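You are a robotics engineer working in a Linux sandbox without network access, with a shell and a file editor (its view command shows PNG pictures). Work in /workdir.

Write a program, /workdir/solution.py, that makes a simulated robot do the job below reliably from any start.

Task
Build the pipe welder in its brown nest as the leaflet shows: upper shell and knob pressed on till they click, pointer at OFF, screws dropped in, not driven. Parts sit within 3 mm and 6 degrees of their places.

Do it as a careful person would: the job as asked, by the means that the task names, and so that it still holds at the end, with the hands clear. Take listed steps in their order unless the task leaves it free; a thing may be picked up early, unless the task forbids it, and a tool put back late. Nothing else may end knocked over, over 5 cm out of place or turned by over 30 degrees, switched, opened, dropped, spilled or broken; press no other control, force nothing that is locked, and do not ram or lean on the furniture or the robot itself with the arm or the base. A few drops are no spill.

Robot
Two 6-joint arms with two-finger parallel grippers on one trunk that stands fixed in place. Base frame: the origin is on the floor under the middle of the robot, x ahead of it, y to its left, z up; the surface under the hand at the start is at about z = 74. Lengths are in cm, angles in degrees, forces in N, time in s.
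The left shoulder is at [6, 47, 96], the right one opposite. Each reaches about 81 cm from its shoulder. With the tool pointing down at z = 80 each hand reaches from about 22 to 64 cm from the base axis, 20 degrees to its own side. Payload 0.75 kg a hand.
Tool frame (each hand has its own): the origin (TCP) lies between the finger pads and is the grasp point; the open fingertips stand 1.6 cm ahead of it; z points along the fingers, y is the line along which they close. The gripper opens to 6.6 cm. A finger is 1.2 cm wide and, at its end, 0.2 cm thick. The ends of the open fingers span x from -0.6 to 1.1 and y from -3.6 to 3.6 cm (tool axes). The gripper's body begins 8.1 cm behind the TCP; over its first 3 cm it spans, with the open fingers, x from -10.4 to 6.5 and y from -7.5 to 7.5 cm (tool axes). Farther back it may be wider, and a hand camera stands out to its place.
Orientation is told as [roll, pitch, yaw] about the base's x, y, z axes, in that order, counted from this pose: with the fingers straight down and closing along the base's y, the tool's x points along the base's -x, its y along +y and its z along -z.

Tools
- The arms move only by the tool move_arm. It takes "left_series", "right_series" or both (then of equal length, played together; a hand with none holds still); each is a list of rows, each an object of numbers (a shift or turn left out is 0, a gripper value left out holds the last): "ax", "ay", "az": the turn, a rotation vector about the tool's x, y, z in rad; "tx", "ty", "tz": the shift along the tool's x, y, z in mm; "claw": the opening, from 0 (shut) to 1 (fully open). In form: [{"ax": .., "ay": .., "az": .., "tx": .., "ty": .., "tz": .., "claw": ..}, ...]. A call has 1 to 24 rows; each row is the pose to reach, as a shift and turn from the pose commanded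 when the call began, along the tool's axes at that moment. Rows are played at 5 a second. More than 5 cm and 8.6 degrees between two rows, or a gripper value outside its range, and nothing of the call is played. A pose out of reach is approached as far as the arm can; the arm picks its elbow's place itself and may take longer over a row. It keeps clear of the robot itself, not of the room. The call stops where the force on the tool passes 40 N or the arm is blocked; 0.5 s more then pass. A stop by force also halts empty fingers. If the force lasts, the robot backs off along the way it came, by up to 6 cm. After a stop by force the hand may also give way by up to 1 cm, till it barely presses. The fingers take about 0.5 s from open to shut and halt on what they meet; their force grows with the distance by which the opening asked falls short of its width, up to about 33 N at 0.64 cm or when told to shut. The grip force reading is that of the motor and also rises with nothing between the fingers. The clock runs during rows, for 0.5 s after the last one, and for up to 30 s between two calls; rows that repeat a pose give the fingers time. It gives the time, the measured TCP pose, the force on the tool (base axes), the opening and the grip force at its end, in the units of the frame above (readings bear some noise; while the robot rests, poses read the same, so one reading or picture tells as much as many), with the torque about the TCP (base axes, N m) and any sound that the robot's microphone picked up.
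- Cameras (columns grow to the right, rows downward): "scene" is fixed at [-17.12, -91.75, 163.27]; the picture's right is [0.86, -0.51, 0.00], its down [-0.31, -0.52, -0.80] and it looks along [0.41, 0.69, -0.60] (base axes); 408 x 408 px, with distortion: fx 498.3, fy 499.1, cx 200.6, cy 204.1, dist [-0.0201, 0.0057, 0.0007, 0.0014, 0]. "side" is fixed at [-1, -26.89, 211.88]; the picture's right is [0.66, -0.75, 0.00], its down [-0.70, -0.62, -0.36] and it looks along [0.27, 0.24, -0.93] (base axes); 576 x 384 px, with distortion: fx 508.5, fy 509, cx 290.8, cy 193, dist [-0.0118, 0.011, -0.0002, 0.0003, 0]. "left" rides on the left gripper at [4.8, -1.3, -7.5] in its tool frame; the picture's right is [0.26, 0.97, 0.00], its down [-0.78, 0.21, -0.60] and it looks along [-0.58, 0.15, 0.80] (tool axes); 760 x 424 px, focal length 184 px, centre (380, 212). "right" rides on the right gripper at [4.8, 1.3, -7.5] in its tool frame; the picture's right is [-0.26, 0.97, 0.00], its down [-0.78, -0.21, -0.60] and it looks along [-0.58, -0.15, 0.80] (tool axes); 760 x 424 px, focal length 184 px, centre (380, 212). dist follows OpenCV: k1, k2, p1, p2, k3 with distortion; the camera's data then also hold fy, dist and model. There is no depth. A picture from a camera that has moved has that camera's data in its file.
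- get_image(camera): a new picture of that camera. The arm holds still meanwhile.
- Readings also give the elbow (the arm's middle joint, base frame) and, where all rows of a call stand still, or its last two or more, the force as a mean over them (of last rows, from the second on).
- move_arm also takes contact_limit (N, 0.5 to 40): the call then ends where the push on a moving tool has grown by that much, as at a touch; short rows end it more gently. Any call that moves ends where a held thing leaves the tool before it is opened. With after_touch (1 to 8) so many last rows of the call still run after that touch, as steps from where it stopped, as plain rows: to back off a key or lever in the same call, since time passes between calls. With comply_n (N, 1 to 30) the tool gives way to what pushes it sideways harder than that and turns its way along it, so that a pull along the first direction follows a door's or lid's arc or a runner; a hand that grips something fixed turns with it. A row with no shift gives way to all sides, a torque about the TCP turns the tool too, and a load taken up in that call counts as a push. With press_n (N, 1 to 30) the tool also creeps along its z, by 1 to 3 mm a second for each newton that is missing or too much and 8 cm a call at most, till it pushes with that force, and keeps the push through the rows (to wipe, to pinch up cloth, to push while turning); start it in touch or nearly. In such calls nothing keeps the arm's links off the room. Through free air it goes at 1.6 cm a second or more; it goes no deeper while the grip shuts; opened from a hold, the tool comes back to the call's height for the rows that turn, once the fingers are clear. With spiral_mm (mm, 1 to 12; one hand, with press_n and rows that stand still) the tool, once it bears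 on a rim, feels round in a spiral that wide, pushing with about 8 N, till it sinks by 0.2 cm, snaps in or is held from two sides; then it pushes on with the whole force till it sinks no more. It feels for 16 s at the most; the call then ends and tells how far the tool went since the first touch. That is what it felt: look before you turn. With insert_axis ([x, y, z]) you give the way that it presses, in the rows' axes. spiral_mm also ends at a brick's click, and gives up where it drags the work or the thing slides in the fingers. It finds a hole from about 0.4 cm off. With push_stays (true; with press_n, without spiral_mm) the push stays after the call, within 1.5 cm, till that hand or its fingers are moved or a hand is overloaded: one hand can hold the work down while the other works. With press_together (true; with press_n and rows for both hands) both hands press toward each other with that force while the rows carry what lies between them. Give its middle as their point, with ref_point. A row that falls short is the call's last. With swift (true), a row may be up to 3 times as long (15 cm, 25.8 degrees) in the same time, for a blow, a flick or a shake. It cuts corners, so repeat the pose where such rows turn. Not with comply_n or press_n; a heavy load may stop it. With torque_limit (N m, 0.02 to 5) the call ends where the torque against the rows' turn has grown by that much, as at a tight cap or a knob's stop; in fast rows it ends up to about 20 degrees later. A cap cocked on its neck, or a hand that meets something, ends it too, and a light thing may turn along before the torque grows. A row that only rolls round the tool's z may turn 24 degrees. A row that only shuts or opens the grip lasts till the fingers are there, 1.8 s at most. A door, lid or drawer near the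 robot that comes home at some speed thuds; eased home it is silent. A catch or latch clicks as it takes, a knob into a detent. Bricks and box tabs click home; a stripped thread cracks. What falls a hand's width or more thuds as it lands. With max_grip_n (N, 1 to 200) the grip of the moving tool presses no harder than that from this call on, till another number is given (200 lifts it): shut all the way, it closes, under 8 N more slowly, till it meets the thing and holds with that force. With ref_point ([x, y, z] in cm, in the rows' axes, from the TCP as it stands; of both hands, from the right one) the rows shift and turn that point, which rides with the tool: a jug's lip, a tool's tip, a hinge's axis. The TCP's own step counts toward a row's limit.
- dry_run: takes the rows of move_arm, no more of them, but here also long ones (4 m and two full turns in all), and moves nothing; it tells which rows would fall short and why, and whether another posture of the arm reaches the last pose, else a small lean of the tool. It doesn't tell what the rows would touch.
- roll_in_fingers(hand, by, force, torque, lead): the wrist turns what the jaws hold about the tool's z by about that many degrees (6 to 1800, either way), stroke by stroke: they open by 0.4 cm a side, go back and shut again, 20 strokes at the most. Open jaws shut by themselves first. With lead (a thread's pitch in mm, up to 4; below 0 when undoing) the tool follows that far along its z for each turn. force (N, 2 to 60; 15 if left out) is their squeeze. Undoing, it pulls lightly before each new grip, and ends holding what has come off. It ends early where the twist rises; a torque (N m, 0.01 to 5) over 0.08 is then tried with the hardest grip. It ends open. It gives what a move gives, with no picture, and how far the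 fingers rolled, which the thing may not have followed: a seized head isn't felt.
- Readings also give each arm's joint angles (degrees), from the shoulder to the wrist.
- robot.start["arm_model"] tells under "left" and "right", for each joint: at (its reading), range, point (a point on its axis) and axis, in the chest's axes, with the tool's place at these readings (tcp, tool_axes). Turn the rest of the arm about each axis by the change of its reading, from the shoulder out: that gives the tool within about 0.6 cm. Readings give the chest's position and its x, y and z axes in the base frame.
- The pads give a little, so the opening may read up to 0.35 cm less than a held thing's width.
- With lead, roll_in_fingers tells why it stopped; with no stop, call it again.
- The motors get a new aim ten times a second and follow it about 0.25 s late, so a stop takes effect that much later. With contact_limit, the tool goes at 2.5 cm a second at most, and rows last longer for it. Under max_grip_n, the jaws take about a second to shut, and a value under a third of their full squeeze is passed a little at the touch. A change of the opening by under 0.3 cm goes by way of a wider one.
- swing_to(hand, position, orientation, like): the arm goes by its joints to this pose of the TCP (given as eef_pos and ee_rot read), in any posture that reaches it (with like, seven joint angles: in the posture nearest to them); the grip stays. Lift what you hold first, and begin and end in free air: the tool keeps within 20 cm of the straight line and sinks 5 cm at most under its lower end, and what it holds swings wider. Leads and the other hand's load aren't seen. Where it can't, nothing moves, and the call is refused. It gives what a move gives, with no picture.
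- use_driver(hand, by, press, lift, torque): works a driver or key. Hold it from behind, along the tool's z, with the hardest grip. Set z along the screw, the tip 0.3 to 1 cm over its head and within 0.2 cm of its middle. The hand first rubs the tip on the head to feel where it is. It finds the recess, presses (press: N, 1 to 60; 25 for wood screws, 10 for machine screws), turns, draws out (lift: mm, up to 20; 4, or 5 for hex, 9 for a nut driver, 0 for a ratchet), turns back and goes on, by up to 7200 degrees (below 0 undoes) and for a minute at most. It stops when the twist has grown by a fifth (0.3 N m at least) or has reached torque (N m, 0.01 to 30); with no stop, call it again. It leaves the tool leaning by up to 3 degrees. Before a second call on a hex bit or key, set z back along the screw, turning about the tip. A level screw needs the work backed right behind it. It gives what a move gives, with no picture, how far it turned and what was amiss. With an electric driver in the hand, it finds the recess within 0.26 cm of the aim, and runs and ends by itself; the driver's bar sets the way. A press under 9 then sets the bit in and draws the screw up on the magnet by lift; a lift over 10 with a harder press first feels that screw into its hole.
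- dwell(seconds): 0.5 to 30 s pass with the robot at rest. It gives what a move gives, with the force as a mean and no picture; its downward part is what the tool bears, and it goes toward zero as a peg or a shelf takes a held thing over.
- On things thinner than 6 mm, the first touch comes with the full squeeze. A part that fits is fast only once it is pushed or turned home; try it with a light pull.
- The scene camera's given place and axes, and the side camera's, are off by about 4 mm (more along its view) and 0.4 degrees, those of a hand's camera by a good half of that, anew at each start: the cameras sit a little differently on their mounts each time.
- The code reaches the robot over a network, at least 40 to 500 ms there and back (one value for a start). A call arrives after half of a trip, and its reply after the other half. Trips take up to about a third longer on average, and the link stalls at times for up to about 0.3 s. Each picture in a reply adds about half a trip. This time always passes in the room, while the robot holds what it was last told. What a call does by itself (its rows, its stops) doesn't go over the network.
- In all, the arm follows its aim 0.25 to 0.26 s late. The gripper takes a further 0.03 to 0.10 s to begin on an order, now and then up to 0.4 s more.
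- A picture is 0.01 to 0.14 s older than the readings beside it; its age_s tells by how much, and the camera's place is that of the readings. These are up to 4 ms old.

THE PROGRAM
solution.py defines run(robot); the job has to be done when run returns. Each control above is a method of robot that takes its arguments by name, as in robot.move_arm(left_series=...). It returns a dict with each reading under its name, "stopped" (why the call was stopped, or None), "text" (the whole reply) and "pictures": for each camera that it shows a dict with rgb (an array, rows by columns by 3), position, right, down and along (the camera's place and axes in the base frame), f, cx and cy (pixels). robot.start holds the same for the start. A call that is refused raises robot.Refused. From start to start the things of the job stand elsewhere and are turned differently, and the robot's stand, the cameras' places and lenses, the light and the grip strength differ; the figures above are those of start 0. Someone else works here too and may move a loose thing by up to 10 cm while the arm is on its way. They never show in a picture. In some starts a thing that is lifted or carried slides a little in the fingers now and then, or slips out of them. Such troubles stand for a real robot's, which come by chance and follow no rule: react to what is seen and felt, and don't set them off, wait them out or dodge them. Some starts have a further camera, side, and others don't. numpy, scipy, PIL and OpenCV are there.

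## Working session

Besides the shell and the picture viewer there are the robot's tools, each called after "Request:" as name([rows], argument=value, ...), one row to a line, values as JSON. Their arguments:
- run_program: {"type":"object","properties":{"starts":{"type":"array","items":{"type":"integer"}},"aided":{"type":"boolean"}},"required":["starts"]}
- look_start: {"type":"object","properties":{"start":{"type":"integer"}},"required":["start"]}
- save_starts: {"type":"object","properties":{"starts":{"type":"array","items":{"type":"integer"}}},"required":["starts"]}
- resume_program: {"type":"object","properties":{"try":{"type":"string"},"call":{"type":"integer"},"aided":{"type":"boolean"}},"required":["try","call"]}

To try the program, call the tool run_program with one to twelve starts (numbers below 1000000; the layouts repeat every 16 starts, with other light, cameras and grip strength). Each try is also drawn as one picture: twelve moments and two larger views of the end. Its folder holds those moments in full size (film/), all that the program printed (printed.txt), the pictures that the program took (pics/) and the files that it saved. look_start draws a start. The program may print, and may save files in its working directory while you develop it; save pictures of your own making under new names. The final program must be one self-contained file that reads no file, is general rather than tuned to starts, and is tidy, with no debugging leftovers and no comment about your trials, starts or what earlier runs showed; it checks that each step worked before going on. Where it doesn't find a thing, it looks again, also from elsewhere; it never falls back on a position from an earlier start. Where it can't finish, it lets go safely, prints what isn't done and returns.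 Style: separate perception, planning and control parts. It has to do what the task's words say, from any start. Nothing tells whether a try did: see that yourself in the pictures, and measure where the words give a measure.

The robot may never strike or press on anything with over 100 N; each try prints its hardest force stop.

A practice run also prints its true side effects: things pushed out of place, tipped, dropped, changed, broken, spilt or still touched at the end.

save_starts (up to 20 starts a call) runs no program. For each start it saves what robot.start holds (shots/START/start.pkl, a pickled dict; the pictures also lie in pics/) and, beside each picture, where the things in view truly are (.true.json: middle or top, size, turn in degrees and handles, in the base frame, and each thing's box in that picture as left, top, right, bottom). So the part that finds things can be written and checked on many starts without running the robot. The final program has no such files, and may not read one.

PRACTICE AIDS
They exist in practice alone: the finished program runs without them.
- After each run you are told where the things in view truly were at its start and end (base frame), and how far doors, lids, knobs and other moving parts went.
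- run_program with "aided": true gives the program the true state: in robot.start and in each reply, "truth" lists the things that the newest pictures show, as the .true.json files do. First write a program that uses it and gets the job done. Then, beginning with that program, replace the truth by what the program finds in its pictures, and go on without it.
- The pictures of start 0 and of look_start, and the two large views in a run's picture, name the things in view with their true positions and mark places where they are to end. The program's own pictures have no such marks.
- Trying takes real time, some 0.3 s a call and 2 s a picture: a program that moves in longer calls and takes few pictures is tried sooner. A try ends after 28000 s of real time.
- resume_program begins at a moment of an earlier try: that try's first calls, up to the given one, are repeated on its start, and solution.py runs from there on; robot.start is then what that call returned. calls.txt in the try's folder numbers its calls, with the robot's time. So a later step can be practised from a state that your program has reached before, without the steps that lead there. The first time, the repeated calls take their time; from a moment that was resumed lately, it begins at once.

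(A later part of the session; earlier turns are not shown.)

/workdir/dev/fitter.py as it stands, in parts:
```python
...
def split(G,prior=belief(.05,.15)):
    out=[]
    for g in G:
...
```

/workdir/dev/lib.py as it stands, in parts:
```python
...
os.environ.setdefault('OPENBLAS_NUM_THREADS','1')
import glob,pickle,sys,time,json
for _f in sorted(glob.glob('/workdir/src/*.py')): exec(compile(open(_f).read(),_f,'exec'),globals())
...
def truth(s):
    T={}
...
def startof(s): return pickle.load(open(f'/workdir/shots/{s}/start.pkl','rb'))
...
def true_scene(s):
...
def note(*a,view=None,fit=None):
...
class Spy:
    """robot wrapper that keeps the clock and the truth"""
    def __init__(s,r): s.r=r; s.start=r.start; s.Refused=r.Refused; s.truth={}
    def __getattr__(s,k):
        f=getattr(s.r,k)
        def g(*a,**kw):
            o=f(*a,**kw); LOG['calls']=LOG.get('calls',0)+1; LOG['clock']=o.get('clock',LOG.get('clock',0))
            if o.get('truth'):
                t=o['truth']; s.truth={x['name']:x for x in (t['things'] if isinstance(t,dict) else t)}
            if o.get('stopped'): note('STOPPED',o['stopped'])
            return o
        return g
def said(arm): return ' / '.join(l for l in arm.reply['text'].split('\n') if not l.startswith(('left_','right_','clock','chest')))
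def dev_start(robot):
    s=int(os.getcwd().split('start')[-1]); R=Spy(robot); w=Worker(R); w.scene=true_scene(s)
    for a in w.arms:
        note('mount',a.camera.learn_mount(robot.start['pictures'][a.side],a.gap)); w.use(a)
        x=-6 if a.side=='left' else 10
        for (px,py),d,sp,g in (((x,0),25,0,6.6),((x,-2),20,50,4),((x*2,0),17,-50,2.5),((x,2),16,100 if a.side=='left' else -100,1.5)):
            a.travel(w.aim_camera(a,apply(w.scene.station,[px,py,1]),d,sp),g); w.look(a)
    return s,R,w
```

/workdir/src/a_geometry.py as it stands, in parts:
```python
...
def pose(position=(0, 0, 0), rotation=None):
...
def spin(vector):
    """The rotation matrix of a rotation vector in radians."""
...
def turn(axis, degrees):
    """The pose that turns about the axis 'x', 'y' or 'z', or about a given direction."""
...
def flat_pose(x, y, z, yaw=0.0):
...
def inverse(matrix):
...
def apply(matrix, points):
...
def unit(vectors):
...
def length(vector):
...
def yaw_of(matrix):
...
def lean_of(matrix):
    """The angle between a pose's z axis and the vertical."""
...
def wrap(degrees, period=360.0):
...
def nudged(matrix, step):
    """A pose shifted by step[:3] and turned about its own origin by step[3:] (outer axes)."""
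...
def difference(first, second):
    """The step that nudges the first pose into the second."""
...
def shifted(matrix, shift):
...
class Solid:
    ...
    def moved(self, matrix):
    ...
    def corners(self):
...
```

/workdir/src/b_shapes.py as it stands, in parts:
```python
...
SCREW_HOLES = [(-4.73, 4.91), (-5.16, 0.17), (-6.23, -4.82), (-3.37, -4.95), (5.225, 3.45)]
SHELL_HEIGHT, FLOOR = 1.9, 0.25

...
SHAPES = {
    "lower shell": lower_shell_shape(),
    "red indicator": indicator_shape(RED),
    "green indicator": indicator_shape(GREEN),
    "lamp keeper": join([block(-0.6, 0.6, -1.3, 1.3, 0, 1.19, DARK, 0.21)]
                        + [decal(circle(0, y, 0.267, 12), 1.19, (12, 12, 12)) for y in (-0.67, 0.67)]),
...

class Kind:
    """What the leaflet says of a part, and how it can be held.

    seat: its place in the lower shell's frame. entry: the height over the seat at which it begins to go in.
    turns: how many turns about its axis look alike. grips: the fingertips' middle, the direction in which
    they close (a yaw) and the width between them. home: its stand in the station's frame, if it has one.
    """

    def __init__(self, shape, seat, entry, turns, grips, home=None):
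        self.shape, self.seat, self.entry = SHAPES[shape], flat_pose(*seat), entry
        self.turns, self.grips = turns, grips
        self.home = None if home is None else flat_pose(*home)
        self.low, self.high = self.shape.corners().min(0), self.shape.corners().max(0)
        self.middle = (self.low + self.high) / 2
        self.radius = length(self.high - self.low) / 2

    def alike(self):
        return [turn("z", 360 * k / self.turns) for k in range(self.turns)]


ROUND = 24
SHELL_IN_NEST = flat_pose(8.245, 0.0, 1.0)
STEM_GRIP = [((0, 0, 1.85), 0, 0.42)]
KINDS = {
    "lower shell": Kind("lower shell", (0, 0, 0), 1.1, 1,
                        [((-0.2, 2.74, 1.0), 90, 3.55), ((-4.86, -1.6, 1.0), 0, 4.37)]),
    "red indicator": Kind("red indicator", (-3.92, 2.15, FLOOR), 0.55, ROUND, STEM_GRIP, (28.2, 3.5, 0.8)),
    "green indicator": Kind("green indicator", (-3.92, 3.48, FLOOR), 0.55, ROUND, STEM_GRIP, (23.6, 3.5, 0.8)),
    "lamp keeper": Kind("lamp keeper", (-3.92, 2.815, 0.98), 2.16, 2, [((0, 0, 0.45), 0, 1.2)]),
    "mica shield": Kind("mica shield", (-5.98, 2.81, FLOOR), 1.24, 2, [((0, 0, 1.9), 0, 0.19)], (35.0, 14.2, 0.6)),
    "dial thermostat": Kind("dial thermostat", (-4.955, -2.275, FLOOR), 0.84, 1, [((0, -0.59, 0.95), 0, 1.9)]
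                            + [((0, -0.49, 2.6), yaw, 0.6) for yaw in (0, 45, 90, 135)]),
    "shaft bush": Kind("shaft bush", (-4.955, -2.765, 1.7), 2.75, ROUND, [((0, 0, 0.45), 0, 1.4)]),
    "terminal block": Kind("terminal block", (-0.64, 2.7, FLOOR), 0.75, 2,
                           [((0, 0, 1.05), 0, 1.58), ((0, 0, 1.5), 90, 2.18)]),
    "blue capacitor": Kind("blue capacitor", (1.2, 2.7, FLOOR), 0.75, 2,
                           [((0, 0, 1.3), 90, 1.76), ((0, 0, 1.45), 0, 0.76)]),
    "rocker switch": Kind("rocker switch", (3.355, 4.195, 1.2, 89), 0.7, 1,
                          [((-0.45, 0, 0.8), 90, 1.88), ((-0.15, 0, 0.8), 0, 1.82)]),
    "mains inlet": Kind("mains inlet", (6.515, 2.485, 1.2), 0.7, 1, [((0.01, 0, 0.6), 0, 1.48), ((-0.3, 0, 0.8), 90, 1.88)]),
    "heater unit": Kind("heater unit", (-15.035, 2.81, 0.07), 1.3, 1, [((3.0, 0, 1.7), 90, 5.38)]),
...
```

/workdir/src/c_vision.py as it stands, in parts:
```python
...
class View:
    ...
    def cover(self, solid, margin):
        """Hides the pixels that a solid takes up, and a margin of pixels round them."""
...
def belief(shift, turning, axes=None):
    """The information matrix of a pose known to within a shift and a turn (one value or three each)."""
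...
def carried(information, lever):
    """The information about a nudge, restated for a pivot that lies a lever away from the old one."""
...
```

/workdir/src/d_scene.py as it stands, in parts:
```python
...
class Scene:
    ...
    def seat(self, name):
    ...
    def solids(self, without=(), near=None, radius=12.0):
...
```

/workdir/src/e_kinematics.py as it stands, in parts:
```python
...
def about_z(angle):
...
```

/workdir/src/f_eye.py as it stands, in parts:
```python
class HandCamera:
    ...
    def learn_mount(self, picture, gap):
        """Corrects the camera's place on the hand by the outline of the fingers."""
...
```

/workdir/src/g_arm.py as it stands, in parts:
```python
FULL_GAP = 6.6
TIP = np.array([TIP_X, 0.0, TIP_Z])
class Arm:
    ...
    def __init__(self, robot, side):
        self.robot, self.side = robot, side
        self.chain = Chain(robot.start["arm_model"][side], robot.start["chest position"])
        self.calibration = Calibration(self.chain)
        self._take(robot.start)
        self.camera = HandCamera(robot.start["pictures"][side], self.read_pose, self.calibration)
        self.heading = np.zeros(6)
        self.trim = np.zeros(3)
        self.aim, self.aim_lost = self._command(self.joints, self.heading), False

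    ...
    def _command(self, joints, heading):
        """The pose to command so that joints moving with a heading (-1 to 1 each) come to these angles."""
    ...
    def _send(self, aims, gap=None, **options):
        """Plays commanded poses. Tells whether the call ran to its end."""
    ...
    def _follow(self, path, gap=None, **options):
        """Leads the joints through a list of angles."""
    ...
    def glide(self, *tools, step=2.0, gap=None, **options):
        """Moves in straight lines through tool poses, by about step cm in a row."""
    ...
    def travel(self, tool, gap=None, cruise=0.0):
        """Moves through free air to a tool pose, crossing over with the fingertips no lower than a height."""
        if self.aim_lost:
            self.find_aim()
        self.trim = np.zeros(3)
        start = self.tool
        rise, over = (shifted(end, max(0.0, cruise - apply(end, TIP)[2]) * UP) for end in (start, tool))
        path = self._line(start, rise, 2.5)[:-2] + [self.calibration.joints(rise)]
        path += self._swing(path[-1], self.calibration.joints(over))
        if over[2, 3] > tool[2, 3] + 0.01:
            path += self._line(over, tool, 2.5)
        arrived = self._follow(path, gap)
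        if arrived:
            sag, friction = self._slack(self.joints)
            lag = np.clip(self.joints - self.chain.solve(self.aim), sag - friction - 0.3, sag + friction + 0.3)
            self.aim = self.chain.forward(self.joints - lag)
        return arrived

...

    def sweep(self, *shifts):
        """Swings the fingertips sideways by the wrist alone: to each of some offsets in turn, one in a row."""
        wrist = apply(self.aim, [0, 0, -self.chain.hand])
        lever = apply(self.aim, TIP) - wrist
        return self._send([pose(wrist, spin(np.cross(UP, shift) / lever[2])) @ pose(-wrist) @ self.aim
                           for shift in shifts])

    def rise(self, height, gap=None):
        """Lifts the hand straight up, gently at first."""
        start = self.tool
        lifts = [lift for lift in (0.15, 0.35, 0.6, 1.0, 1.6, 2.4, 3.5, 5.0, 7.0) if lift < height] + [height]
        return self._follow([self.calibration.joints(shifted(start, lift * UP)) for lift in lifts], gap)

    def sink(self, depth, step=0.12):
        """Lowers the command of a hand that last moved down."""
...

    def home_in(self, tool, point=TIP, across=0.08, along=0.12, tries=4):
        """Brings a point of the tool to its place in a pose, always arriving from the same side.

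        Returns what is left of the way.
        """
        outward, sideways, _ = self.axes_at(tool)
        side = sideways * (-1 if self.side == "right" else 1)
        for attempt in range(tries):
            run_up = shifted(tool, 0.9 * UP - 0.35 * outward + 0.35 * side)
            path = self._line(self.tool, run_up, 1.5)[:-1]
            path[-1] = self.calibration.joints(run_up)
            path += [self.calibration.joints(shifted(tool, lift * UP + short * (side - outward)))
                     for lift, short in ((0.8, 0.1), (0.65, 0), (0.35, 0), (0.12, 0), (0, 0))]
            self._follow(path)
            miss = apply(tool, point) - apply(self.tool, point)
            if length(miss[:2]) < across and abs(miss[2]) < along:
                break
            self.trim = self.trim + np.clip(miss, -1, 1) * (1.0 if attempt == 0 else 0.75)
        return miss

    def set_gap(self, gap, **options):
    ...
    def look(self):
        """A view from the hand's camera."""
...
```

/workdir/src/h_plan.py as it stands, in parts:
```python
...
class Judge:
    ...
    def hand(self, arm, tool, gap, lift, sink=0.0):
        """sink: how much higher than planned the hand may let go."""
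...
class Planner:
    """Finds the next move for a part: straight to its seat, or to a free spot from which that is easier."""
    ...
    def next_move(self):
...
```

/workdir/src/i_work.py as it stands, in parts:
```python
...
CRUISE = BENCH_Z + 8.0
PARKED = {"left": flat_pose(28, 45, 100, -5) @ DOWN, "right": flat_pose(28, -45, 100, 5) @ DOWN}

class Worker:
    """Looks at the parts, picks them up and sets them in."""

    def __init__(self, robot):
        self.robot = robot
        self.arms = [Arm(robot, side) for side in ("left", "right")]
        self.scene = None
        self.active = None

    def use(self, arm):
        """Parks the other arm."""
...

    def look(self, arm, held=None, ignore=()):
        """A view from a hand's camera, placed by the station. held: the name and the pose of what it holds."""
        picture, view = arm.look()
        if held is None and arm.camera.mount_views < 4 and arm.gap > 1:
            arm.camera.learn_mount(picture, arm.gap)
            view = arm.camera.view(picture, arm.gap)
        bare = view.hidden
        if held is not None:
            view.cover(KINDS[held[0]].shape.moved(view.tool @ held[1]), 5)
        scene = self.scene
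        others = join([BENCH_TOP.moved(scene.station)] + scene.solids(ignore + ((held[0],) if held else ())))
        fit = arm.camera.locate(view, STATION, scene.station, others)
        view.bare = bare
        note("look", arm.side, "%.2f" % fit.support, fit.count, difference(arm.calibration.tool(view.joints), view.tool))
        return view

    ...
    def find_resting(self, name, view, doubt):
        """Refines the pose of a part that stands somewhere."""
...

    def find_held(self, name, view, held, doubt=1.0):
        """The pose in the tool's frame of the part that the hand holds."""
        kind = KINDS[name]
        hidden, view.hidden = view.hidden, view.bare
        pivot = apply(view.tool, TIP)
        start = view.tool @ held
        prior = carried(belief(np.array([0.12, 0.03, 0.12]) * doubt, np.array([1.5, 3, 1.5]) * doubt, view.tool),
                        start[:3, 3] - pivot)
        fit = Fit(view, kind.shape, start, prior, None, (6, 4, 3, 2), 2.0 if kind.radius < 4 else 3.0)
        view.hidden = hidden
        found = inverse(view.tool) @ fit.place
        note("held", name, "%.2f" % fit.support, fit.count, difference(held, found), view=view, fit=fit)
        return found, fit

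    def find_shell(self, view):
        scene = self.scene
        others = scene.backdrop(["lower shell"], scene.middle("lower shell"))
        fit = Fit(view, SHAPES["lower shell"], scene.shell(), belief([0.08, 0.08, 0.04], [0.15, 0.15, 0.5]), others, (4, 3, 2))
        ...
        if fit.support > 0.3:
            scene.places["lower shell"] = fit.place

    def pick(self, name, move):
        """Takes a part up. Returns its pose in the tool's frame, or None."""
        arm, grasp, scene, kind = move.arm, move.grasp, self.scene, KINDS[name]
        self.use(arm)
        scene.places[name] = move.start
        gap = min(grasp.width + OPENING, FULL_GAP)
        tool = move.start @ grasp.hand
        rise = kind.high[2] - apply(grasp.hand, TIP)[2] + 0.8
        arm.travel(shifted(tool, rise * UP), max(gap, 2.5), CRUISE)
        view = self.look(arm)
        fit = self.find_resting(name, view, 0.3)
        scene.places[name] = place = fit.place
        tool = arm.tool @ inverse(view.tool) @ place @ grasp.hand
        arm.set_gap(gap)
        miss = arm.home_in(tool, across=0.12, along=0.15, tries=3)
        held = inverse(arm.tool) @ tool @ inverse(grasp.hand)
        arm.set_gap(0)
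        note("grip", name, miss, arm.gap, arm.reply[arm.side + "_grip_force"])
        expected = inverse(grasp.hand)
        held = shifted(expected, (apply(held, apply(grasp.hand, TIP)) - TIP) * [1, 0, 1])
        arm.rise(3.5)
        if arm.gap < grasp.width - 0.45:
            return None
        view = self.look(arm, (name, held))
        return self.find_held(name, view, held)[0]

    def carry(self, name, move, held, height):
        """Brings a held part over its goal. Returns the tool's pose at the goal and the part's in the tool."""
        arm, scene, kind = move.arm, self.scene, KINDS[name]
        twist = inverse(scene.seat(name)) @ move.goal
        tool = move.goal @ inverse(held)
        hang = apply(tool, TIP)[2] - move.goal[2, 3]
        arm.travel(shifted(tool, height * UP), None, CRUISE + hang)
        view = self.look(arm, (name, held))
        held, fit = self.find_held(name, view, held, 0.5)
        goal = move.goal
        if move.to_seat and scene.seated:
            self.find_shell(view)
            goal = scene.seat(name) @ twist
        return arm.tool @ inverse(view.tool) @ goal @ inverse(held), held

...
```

View /workdir/v/a.png

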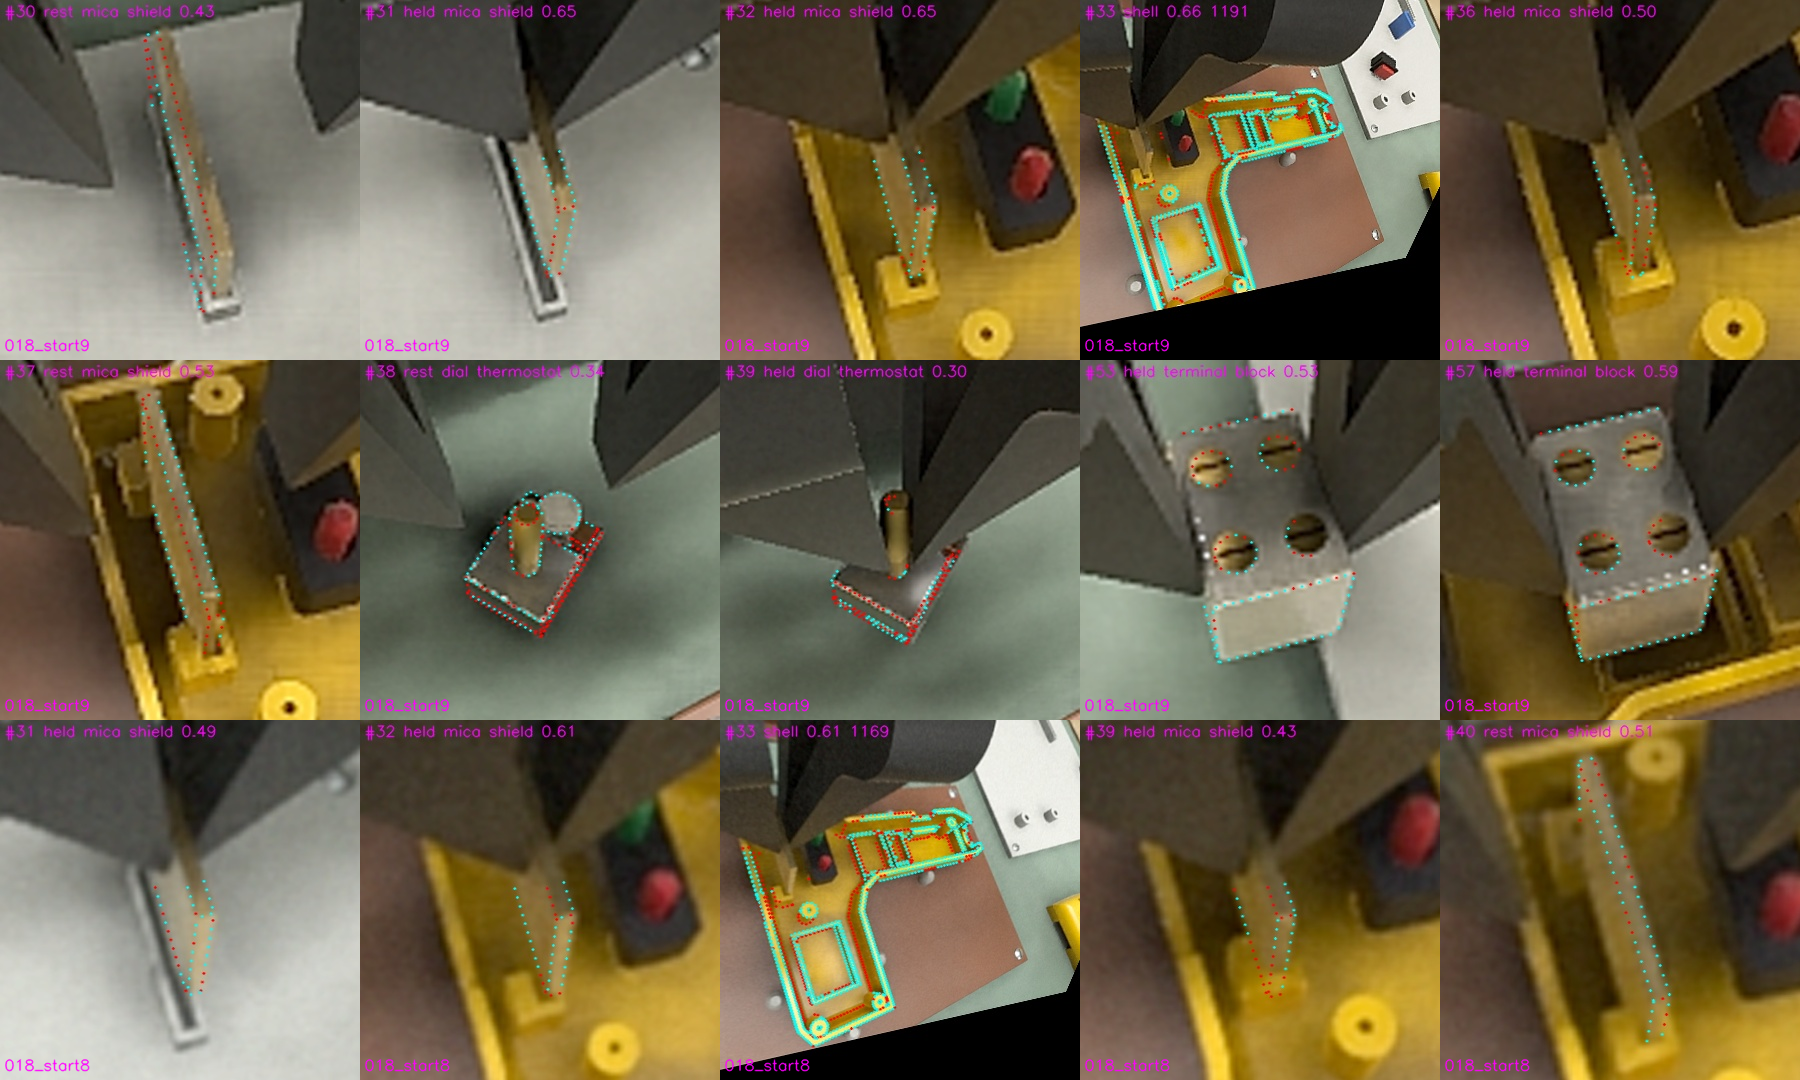

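```bash
cd /workdir
python - <<'E'
p='src/b_shapes.py'; s=open(p).read()
s=s.replace('SHELL_HEIGHT, FLOOR = 1.9, 0.25','FLOOR = 0.3')
s=s[:s.index('class Kind:')]+'''class Kind:
    """What the leaflet says of a part, and how it can be held.

    seat: its place in the lower shell's frame. entry: the height over the seat at which it begins to go in.
    turns: how many turns about its axis look alike. grips: the fingertips' middle, the direction in which
    they close (a yaw) and the width between them. home: its stand in the station's frame, if it has one.
    slant: how far a part without a chamfer is tipped, so that one edge goes in first.
    drop: how far over its seat it may be let go.
    """

    def __init__(self, shape, seat, entry, turns, grips, home=None, slant=0.0, drop=0.0):
        self.shape, self.seat, self.entry = SHAPES[shape], flat_pose(*seat), entry
        self.turns, self.grips, self.slant, self.drop = turns, grips, slant, drop
        self.home = None if home is None else flat_pose(*home)
        self.low, self.high = self.shape.corners().min(0), self.shape.corners().max(0)
        self.middle = (self.low + self.high) / 2
        self.radius = length(self.high - self.low) / 2

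    def alike(self):
        return [turn("z", 360 * k / self.turns) for k in range(self.turns)]


ROUND = 24
SHELL_IN_NEST = flat_pose(8.245, 0.0, 1.04)
STEM_GRIP = [((0, 0, 1.95), 0, 0.42)]
KINDS = {
    "lower shell": Kind("lower shell", (0, 0, 0), 0.9, 1,
                        [((-0.2, 2.74, 1.0), 90, 3.55), ((-4.86, -1.6, 1.0), 0, 4.37)]),
    "red indicator": Kind("red indicator", (-3.92, 2.15, 0), 0.79, ROUND, STEM_GRIP, (28.2, 3.5, 0.8), drop=0.2),
    "green indicator": Kind("green indicator", (-3.92, 3.48, 0), 0.79, ROUND, STEM_GRIP, (23.6, 3.5, 0.8), drop=0.2),
    "lamp keeper": Kind("lamp keeper", (-3.92, 2.815, 0.83), 2.0, 2, [((0, 0, 0.45), 0, 1.2)], drop=0.4),
    "mica shield": Kind("mica shield", (-5.98, 2.81, FLOOR), 1.12, 2, [((0, 0, 1.9), 0, 0.19)], (34.95, 14.2, 0.6),
                        slant=2.5, drop=0.1),
    "dial thermostat": Kind("dial thermostat", (-4.955, -2.275, FLOOR), 0.76, 1, [((0, -0.5, 0.95), 0, 1.9)],
                            slant=2.5),
    "shaft bush": Kind("shaft bush", (-4.955, -2.765, 1.8), 2.65, ROUND, [((0, 0, 0.45), 0, 1.4)], drop=1.2),
    "terminal block": Kind("terminal block", (-0.64, 2.7, FLOOR), 0.65, 2,
                           [((0, 0, 1.05), 0, 1.58), ((0, 0, 1.5), 90, 2.18)], slant=3),
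    "blue capacitor": Kind("blue capacitor", (1.2, 2.7, FLOOR), 0.67, 2,
                           [((0, 0, 1.3), 90, 1.76), ((0, 0, 1.45), 0, 0.76)], slant=4),
    "rocker switch": Kind("rocker switch", (3.42, 4.22, 1.2, 90), 0.66, 1,
                          [((-0.45, 0, 0.8), 90, 1.88), ((-0.15, 0, 0.8), 0, 1.82)]),
    "mains inlet": Kind("mains inlet", (6.5, 2.485, 1.2), 0.66, 1,
                        [((0.01, 0, 0.6), 0, 1.48), ((-0.3, 0, 0.8), 90, 1.88)]),
    "heater unit": Kind("heater unit", (-15.035, 2.81, 0.03), 1.26, 1, [((2.6, 0, 1.7), 90, 5.38)]),
    "upper shell": Kind("upper shell", (0, 0, 1.89), 1.0, 1,
                        [((-0.3, 2.74, 0.45), 90, 3.55), ((-4.86, -1.6, 0.45), 0, 4.37)]),
    "pointer knob": Kind("pointer knob", (-4.955, -2.775, 3.85), 0.65, 1, [((0, 0, 1.1), 90, 0.56)]
                         + [((0, 0, 0.35), yaw, 2.6) for yaw in (0, 45, 90, 135)]),
}
KINDS.update({"screw %d" % (number + 1): Kind("screw", hole + (1.86,), 1.96, ROUND, [((0, 0, 2.0), 0, 0.45)],
                                              (3.5 * (number - 2), 13.52, 0.4), drop=0.5)
              for number, hole in enumerate(SCREW_HOLES)})
'''
open(p,'w').write(s)

p='src/g_arm.py'; s=open(p).read()
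old=s[s.index('    def sweep(self'):s.index('    def rise(self')]
s=s.replace(old,'''    def sweep(self, *shifts):
        """Takes the fingertips to each of some offsets in turn: sideways by the wrist alone, up or down by the arm."""
        wrist = apply(self.aim, [0, 0, -self.chain.hand])
        lever = apply(self.aim, TIP) - wrist
        return self._send([pose(wrist + shift * UP, spin(np.cross(UP, shift) / lever[2])) @ pose(-wrist) @ self.aim
                           for shift in shifts])

''')
s=s.replace("self._command(self.joints, self.heading), False","self._command(self.joints, self.heading), True")
open(p,'w').write(s)

p='src/i_work.py'; s=open(p).read()
old=s[s.index('    def find_held(self'):s.index('    def find_shell(self')]
s=s.replace(old,'''    def find_held(self, load, view, doubt=1.0):
        """Refines the pose in the tool's frame of the part that the hand holds, which may have slid or turned."""
        shape, spacing = load.kind.shape, 2.0 if load.kind.radius < 4 else 3.0
        hidden, view.hidden = view.hidden, view.bare

        def fit_from(held, doubt, reaches):
            start = view.tool @ held
            prior = belief(np.array([0.12, 0.03, 0.12]) * doubt, np.array([1.5, 3, 1.5]) * doubt, view.tool)
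            return Fit(view, shape, start, carried(prior, start[:3, 3] - apply(view.tool, TIP)), None, reaches, spacing)

        fit = fit_from(load.held, doubt, (6, 4, 3, 2))
        if fit.support < 0.88 * load.support:
            turned = [pose(TIP) @ turn("y", angle) @ pose(-TIP) @ load.held for angle in (0, -7, 7, -16, 16, -28, 28)]
            other = max((fit_from(held, 2.0, (9, 6, 4, 3, 2)) for held in turned), key=lambda found: found.support)
            fit = other if other.support > 1.05 * fit.support else fit
        view.hidden = hidden
        found = inverse(view.tool) @ fit.place
        note("held", load.name, "%.2f" % fit.support, fit.count, difference(load.held, found), view=view, fit=fit)
        load.held, load.support = found, fit.support

''')
s=s[:s.index('    def pick(self')]+'''    def pick(self, name, move):
        """Takes a part up. Returns the load, or None."""
        arm, grasp, scene, kind = move.arm, move.grasp, self.scene, KINDS[name]
        self.use(arm)
        scene.places[name] = move.start
        gap = min(grasp.width + OPENING, FULL_GAP)
        tool = move.start @ grasp.hand
        rise = kind.high[2] - apply(grasp.hand, TIP)[2] + 0.8
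        arm.travel(shifted(tool, rise * UP), max(gap, 2.5), CRUISE)
        view = self.look(arm)
        fit = self.find_resting(name, view, 0.3 if kind.home is None else 0.06)
        scene.places[name] = place = fit.place
        tool = arm.tool @ inverse(view.tool) @ place @ grasp.hand
        miss = arm.home_in(tool, across=0.12, along=0.12, tries=3, gap=gap)
        held = inverse(arm.tool) @ tool @ inverse(grasp.hand)
        arm.set_gap(0)
        note("grip", name, miss, arm.gap, arm.reply[arm.side + "_grip_force"])
        held = shifted(inverse(grasp.hand), (apply(held, apply(grasp.hand, TIP)) - TIP) * [1, 0, 1])
        arm.rise(3.5)
        if arm.gap < grasp.width - 0.45:
            return None
        load = Load(name, move, held)
        self.find_held(load, self.look(arm, load))
        return load

    def carry(self, load, height):
        """Brings a load over its goal."""
        tool = load.goal @ inverse(load.held)
        load.arm.travel(shifted(tool, height * UP), None, CRUISE + apply(tool, TIP)[2] - load.goal[2, 3])
        self.sight(load)

    def sight(self, load):
        """Measures the load and its goal in one picture."""
        arm, scene = load.arm, self.scene
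        view = self.look(arm, load)
        self.find_held(load, view, 0.5)
        goal = load.move.goal
        if load.move.to_seat and scene.seated:
            self.find_shell(view)
            goal = scene.seat(load.name) @ load.twist
        load.goal = arm.tool @ inverse(view.tool) @ goal

    def set_down(self, load):
        arm = load.arm
        self.carry(load, 1.5)
        arm.glide(shifted(load.goal @ inverse(load.held), 0.5 * UP), step=0.6)
        arm.sink(load.height() + 0.1)
        place = load.place()
        self.let_go(load, OPENING)
        self.scene.places[load.name] = flat_pose(place[0, 3], place[1, 3], load.move.goal[2, 3], yaw_of(place))

    def let_go(self, load, opening):
        grasp = load.move.grasp
        load.arm.set_gap(min(grasp.width + opening, FULL_GAP))
        load.arm.rise(load.kind.high[2] - apply(grasp.hand, TIP)[2] + 1.0)

    def try_entry(self, load, way):
        """Lands a load on its seat's rim and feels for the way in. Tells whether it went in."""
        arm, kind = load.arm, load.kind
        across = unit((load.goal @ inverse(load.held))[:3, 1] * [1, 1, 0])
        along = np.cross(UP, across) * way
        landing = load.goal
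        if kind.slant:
            landing = nudged(landing, np.r_[0.1 * along + 0.05 * UP, np.radians(kind.slant) * np.cross(along, UP)])
        arm.home_in(shifted(landing, (kind.entry + 0.2) * UP) @ inverse(load.held), load.held[:3, 3], 0.08, 0.15, 3)
        trace = [load.state()]
        arm.sink(load.height() - kind.entry + (0.08 if kind.slant else 0.18))
        trace += ["land", load.state()]
        if not kind.slant and not load.entered() and arm.force[2] < 4:
            arm.sink(0.15)
            trace += [load.state()]
        if not kind.slant and not load.entered():
            toward = unit(load.miss() * [1, 1, 0])
            arm.sweep(*[toward * reach for reach in (0.2, 0.35, 0.35, 0, 0)])
            trace += ["sweep", load.state()]
        if not load.entered():
            miss = load.miss() * [1, 1, 0]
            middle, end = miss @ across, miss @ along - 0.24
            arm.sweep(*[across * (middle + side) + along * reach for side, reach in zip(
                [0.3, 0.3, -0.3, -0.3] * 3, np.linspace(end + 0.42, end, 12))], miss - 0.1 * along, miss - 0.1 * UP)
            trace += ["raster", load.state()]
        if not load.entered() and arm.force[2] < 4.5:
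            arm.sink(0.15)
            trace += [load.state()]
        note("TRY", load.name, "IN" if load.entered() else "no", *trace)
        return load.entered()

    def insert(self, load):
        """Brings a load into its seat. Tells whether it got there."""
        arm, kind = load.arm, load.kind
        load.twist = inverse(self.scene.seat(load.name)) @ load.goal
        self.carry(load, kind.entry + 1.2)
        for attempt in range(14):
            if self.try_entry(load, (-1) ** attempt):
                self.find_held(load, self.look(arm, load))
                note("in", load.state(), lean_of(load.place()))
                if load.entered() and lean_of(load.place()) < kind.slant + 3:
                    arm.sink(max(0.0, load.height() - kind.drop + 0.05), 0.2)
                    note("down", load.state())
                    if load.height() > kind.drop + 0.1 and arm.force[2] < 6:
                        arm.sink(load.height() - kind.drop + 0.05, 0.2)
                        note("down", load.state())
                    if load.height() < kind.drop + 0.25:
                        return True
            arm.rise(kind.entry + 0.7 - load.height())
            self.sight(load)
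        return False

    def press(self, arm, tool, force):
        """Presses with the shut fingertips, from a pose a little above the touch. Returns what was heard."""
        arm.travel(shifted(tool, 1.0 * UP), 0, CRUISE)
        arm.home_in(tool, across=0.2, along=0.3, tries=1)
        for step in range(12):
            arm.sink(0.25)
            note("press", apply(arm.tool, TIP) - apply(tool, TIP), arm.force, said(arm))
            if arm.force[2] > force:
                break
        arm.rise(2.0)
'''
s=s.replace('''class Worker:''','''class Load:
    """A part in a hand. held is its pose in the tool's frame."""

    def __init__(self, name, move, held):
        self.name, self.kind, self.move, self.arm = name, KINDS[name], move, move.arm
        self.held, self.support = held, 0.0
        self.goal, self.twist = move.goal, pose()

    def place(self):
        return self.arm.tool @ self.held

    def miss(self):
        return self.goal[:3, 3] - self.place()[:3, 3]

    def height(self):
        return -self.miss()[2]

    def entered(self):
        return self.height() < self.kind.entry - 0.22

    def state(self):
        return "(%.1f %.1f %.1f F%.0f)" % (*(10 * about_z(np.pi / 2) @ (-self.miss() - self.kind.entry * UP)), self.arm.force[2])


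class Worker:''')
s=s.replace('''    def look(self, arm, held=None, ignore=()):
        """A view from a hand's camera, placed by the station. held: the name and the pose of what it holds."""''','''    def look(self, arm, load=None):
        """A view from a hand's camera, placed by the station."""''')
s=s.replace("if held is None and arm.camera","if load is None and arm.camera").replace('''        if held is not None:
            view.cover(KINDS[held[0]].shape.moved(view.tool @ held[1]), 5)''','''        if load is not None:
            view.cover(load.kind.shape.moved(view.tool @ load.held), 5)''').replace("scene.solids(ignore + ((held[0],) if held else ()))","scene.solids([load.name] if load else [])")
open(p,'w').write(s)
p='src/g_arm.py'; s=open(p).read()
s=s.replace("along=0.12, tries=4):","along=0.12, tries=4, gap=None):").replace("            self._follow(path)\n            miss","            self._follow(path, gap)\n            miss")
open(p,'w').write(s)
p='dev/lib.py'; s=open(p).read()
s=s.replace("('left_','right_','clock','chest')","('left_','right_','clock','chest','left joints','right joints')")
s=s.replace("""    s=int(os.getcwd().split('start')[-1]); R=Spy(robot)""","""    s=int(re.findall(r'start(\\d+)',os.getcwd())[-1]); R=Spy(robot)""").replace("import glob,pickle","import re,glob,pickle")
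s+='''
def dev_truth(R,w,n):
    t=R.truth.get(n) or (min((x for x in R.all if x['name']=='shell screw'),key=lambda x:length(x['centre']-w.scene.middle(n)),default=None) if n[:5]=='screw' else None)
    if t: note('TRUTH',n,apply(inverse(w.scene.seat(n)),t['centre'])-KINDS[n].middle,'yaw',round(wrap(t['yaw']-yaw_of(w.scene.seat(n)))),'tilt',t['tilt'],t['foot_top_z'])
'''
s=s.replace("t=o['truth']; s.truth={x['name']:x for x in (t['things'] if isinstance(t,dict) else t)}","t=o['truth']; s.all=t['things'] if isinstance(t,dict) else t; s.truth={x['name']:x for x in s.all}")
s=s.replace("            if o.get('stopped'): note('STOPPED',o['stopped'])","            if o.get('stopped'): note('STOPPED',o['stopped'])\n            for l in o.get('text','').split('\\n'):\n                if 'sound' in l or 'hear' in l or 'microph' in l: note('SOUND',l,[k for k in o if not k.startswith(('left','right'))])")
s=s.replace("s.truth={}\n","s.truth={}; s.all=[]\n")
open(p,'w').write(s)
E
cat > solution.py <<'E'
import sys; sys.path.insert(0,'/workdir/dev')
from lib import *
def run(robot):
    s,R,w=dev_start(robot); sc=w.scene; names=list(KINDS)
    for n in names[:11]: sc.places[n]=sc.seat(n); sc.seated.append(n)
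    for n in names[11:]:
        k=KINDS[n]
        for t in range(3):
            m=Planner(sc,w.arms,n).next_move()
            if m is None: break
            a=m.arm; note('PLAN',n,a.side,m.grasp.rank,m.grasp.lean,m.to_seat)
            L=w.pick(n,m)
            if L is None or m.to_seat: break
            w.set_down(L)
        if m is None or L is None: note('LOST',n); continue
        ok=w.insert(L); note('RESULT',n,ok)
        w.let_go(L,LETTING_GO if m.grasp.width>.7 and k.radius<4 else .7)
        sc.places[n]=m.goal; sc.seated.append(n); a.set_gap(min(6.6,m.grasp.width+2))
        v=w.look(a); f=w.find_resting(n,v,.15); dev_truth(R,w,n)
        if n in('upper shell','pointer knob'):
            P=apply(sc.seat(n),[-3.3,1.8,2.4] if n=='upper shell' else [0,0,2.2]); a=w.arms[1]; w.use(a)
            w.press(a,pose(P)@turn('z',30)@DOWN@pose(-TIP),28); a.set_gap(4); v=w.look(a); f=w.find_resting(n,v,.15); dev_truth(R,w,n)
    a.travel(PARKED[a.side],cruise=CRUISE)
E
tail -3 runs/018_start8/calls.txt
```

```text
504 796.2 s move_arm
505 796.3 s get_image
506 799.4 s move_arm
```

Request:
resume_program(try="018_start8", call=506, aided=true)

```text
start 8: the program crashed; ended at 799 s after 0 calls; force stops 0; side effects: none; picture: runs/019_start8/film.png
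truly, at the start (base frame, cm): lower shell middle [30.8, 32.6, 74.9], turned 174.0 degrees; heater unit middle [36.4, 15.2, 75.9], turned 8.0 degrees; green indicator middle [42.7, -36.6, 76.2], turned -90.0 degrees; red indicator middle [42.7, -41.2, 76.2], turned -90.0 degrees; lamp keeper middle [25.5, -29.7, 74.6], turned -149.0 degrees; shaft bush middle [63.3, -46.6, 74.6], turned -110.0 degrees; dial thermostat middle [38.3, -51.1, 76.4], turned 112.0 degrees; terminal block middle [61.8, -31.3, 75.0], turned 74.0 degrees; blue capacitor middle [52.2, -26.8, 75.0], turned 19.0 degrees; rocker switch middle [57.4, -36.9, 75.1], turned -45.0 degrees; mains inlet middle [25.4, -20.0, 74.8], turned 70.0 degrees; mica shield middle [53.4, -48.0, 76.0], turned -90.0 degrees; upper shell middle [29.2, -43.3, 74.9], turned -89.0 degrees; pointer knob middle [47.4, -52.7, 75.4], turned -164.0 degrees; leaflet middle [69.6, -5.0, 87.3], turned -80.0 degrees; black test plug middle [47.1, -65.0, 74.6], turned -90.0 degrees
truly, at the end (base frame, cm): lower shell middle [39.2, -21.2, 75.9], turned -90.0 degrees; heater unit middle [36.4, 15.2, 75.9], turned 8.0 degrees; green indicator middle [42.7, -17.3, 76.5], turned -95.0 degrees; lamp keeper middle [42.0, -17.2, 76.5], turned 86.0 degrees; shaft bush middle [36.3, -16.2, 77.5], turned -62.0 degrees; dial thermostat middle [36.9, -16.2, 77.5], turned -90.0 degrees; terminal block middle [41.9, -20.6, 76.4], turned -90.0 degrees; blue capacitor middle [41.9, -22.4, 76.4], turned 90.0 degrees; rocker switch middle [43.4, -24.6, 77.0], turned 0.0 degrees; mains inlet middle [41.7, -27.7, 77.0], turned -90.0 degrees; mica shield middle [42.0, -15.3, 76.8], turned -90.0 degrees; upper shell middle [29.2, -43.3,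 74.9], turned -89.0 degrees; pointer knob middle [47.4, -52.7, 75.4], turned -164.0 degrees; black test lead middle [33.7, -67.6, 74.2]; black test plug middle [47.1, -65.0, 74.6], turned -90.0 degrees; black test plug middle [47.1, -70.2, 74.6], turned -90.0 degrees
Traceback (most recent call last):
  File "solution.py", line 4, in run
    s,R,w=dev_start(robot); sc=w.scene; names=list(KINDS)
          ~~~~~~~~~^^^^^^^
  File "/workdir/dev/lib.py", line 147, in dev_start
    s=int(re.findall(r'start(\d+)',os.getcwd())[-1]); R=Spy(robot); w=Worker(R); w.scene=true_scene(s)
                                                                      ~~~~~~^^^
  File "/workdir/src/i_work.py", line 38, in __init__
    self.arms = [Arm(robot, side) for side in ("left", "right")]
                 ~~~^^^^^^^^^^^^^
  File "/workdir/src/g_arm.py", line 15, in __init__
    self.camera = HandCamera(robot.start["pictures"][side], self.read_pose, self.calibration)
                             ~~~~~~~~~~~~~~~~~~~~~~~^^^^^^
KeyError: 'left'
```

```bash
cd /workdir; d=$(ls -d runs/019*); echo $d; grep -vE " look | mount " $d/log.txt | cut -d' ' -f1,3- | cut -c1-190 | head -120
```

```text
runs/019_start8grep: runs/019_start8/log.txt: No such file or directory
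```

```bash
cd /workdir && python - <<'E'
p='dev/lib.py'; s=open(p).read()
s=s.replace("R=Spy(robot); w=Worker(R); w.scene=true_scene(s)","R=Spy(robot); dev_fill(R,s); w=Worker(R); w.scene=true_scene(s)").replace("a.camera.learn_mount(robot.start['pictures']","a.camera.learn_mount(R.start['pictures']")
s+='''
def dev_fill(R,s):
    """a resumed run's start lacks pictures and arm model"""
    R.start=st=dict(R.start); st['pictures']=dict(st.get('pictures') or {})
    for h in ('left','right'):
        if h not in st['pictures']: st['pictures'][h]=R.get_image(camera=h)['pictures'][h]
    for k in ('arm_model','chest position'):
        if k not in st: st[k]=startof(s%16)[k]
'''
open(p,'w').write(s)
E
```

```text
(no output)
```

Request:
resume_program(try="018_start8", call=506, aided=true)

```text
start 8: the program ran to its end; ended at 1310 s after 343 calls; force stops 0; side effects: none; picture: runs/020_start8/film.png
truly, at the start (base frame, cm): lower shell middle [30.8, 32.6, 74.9], turned 174.0 degrees; heater unit middle [36.4, 15.2, 75.9], turned 8.0 degrees; green indicator middle [42.7, -36.6, 76.2], turned -90.0 degrees; red indicator middle [42.7, -41.2, 76.2], turned -90.0 degrees; lamp keeper middle [25.5, -29.7, 74.6], turned -149.0 degrees; shaft bush middle [63.3, -46.6, 74.6], turned -110.0 degrees; dial thermostat middle [38.3, -51.1, 76.4], turned 112.0 degrees; terminal block middle [61.8, -31.3, 75.0], turned 74.0 degrees; blue capacitor middle [52.2, -26.8, 75.0], turned 19.0 degrees; rocker switch middle [57.4, -36.9, 75.1], turned -45.0 degrees; mains inlet middle [25.4, -20.0, 74.8], turned 70.0 degrees; mica shield middle [53.4, -48.0, 76.0], turned -90.0 degrees; upper shell middle [29.2, -43.3, 74.9], turned -89.0 degrees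; pointer knob middle [47.4, -52.7, 75.4], turned -164.0 degrees; leaflet middle [69.6, -5.0, 87.3], turned -80.0 degrees; black test plug middle [47.1, -65.0, 74.6], turned -90.0 degrees
truly, at the end (base frame, cm): lower shell middle [39.2, -21.2, 75.9], turned -89.0 degrees; heater unit middle [41.3, -5.2, 76.9], turned -88.0 degrees; red indicator middle [41.3, -17.2, 76.5], turned -76.0 degrees; lamp keeper middle [42.0, -17.2, 76.5], turned 87.0 degrees; shaft bush middle [36.4, -16.3, 77.5], turned -59.0 degrees; dial thermostat middle [36.9, -16.3, 77.5], turned -89.0 degrees; terminal block middle [41.9, -20.6, 76.4], turned -89.0 degrees; blue capacitor middle [41.9, -22.4, 76.4], turned 90.0 degrees; mains inlet middle [41.8, -27.7, 77.0], turned -90.0 degrees; mica shield middle [41.9, -15.3, 76.8], turned -89.0 degrees; shell screw middle [54.2, -8.9, 75.1], turned 2.0 degrees; shell screw middle [30.4, -14.0, 74.2], turned 84.0 degrees; upper shell middle [39.2, -21.2, 77.9], turned -90.0 degrees; pointer knob middle [36.4, -16.3, 79.7], turned -89.0 degrees; black test lead middle [33.7, -67.6, 74.2]; black test plug middle [47.1, -65.0, 74.6], turned -90.0 degrees
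```

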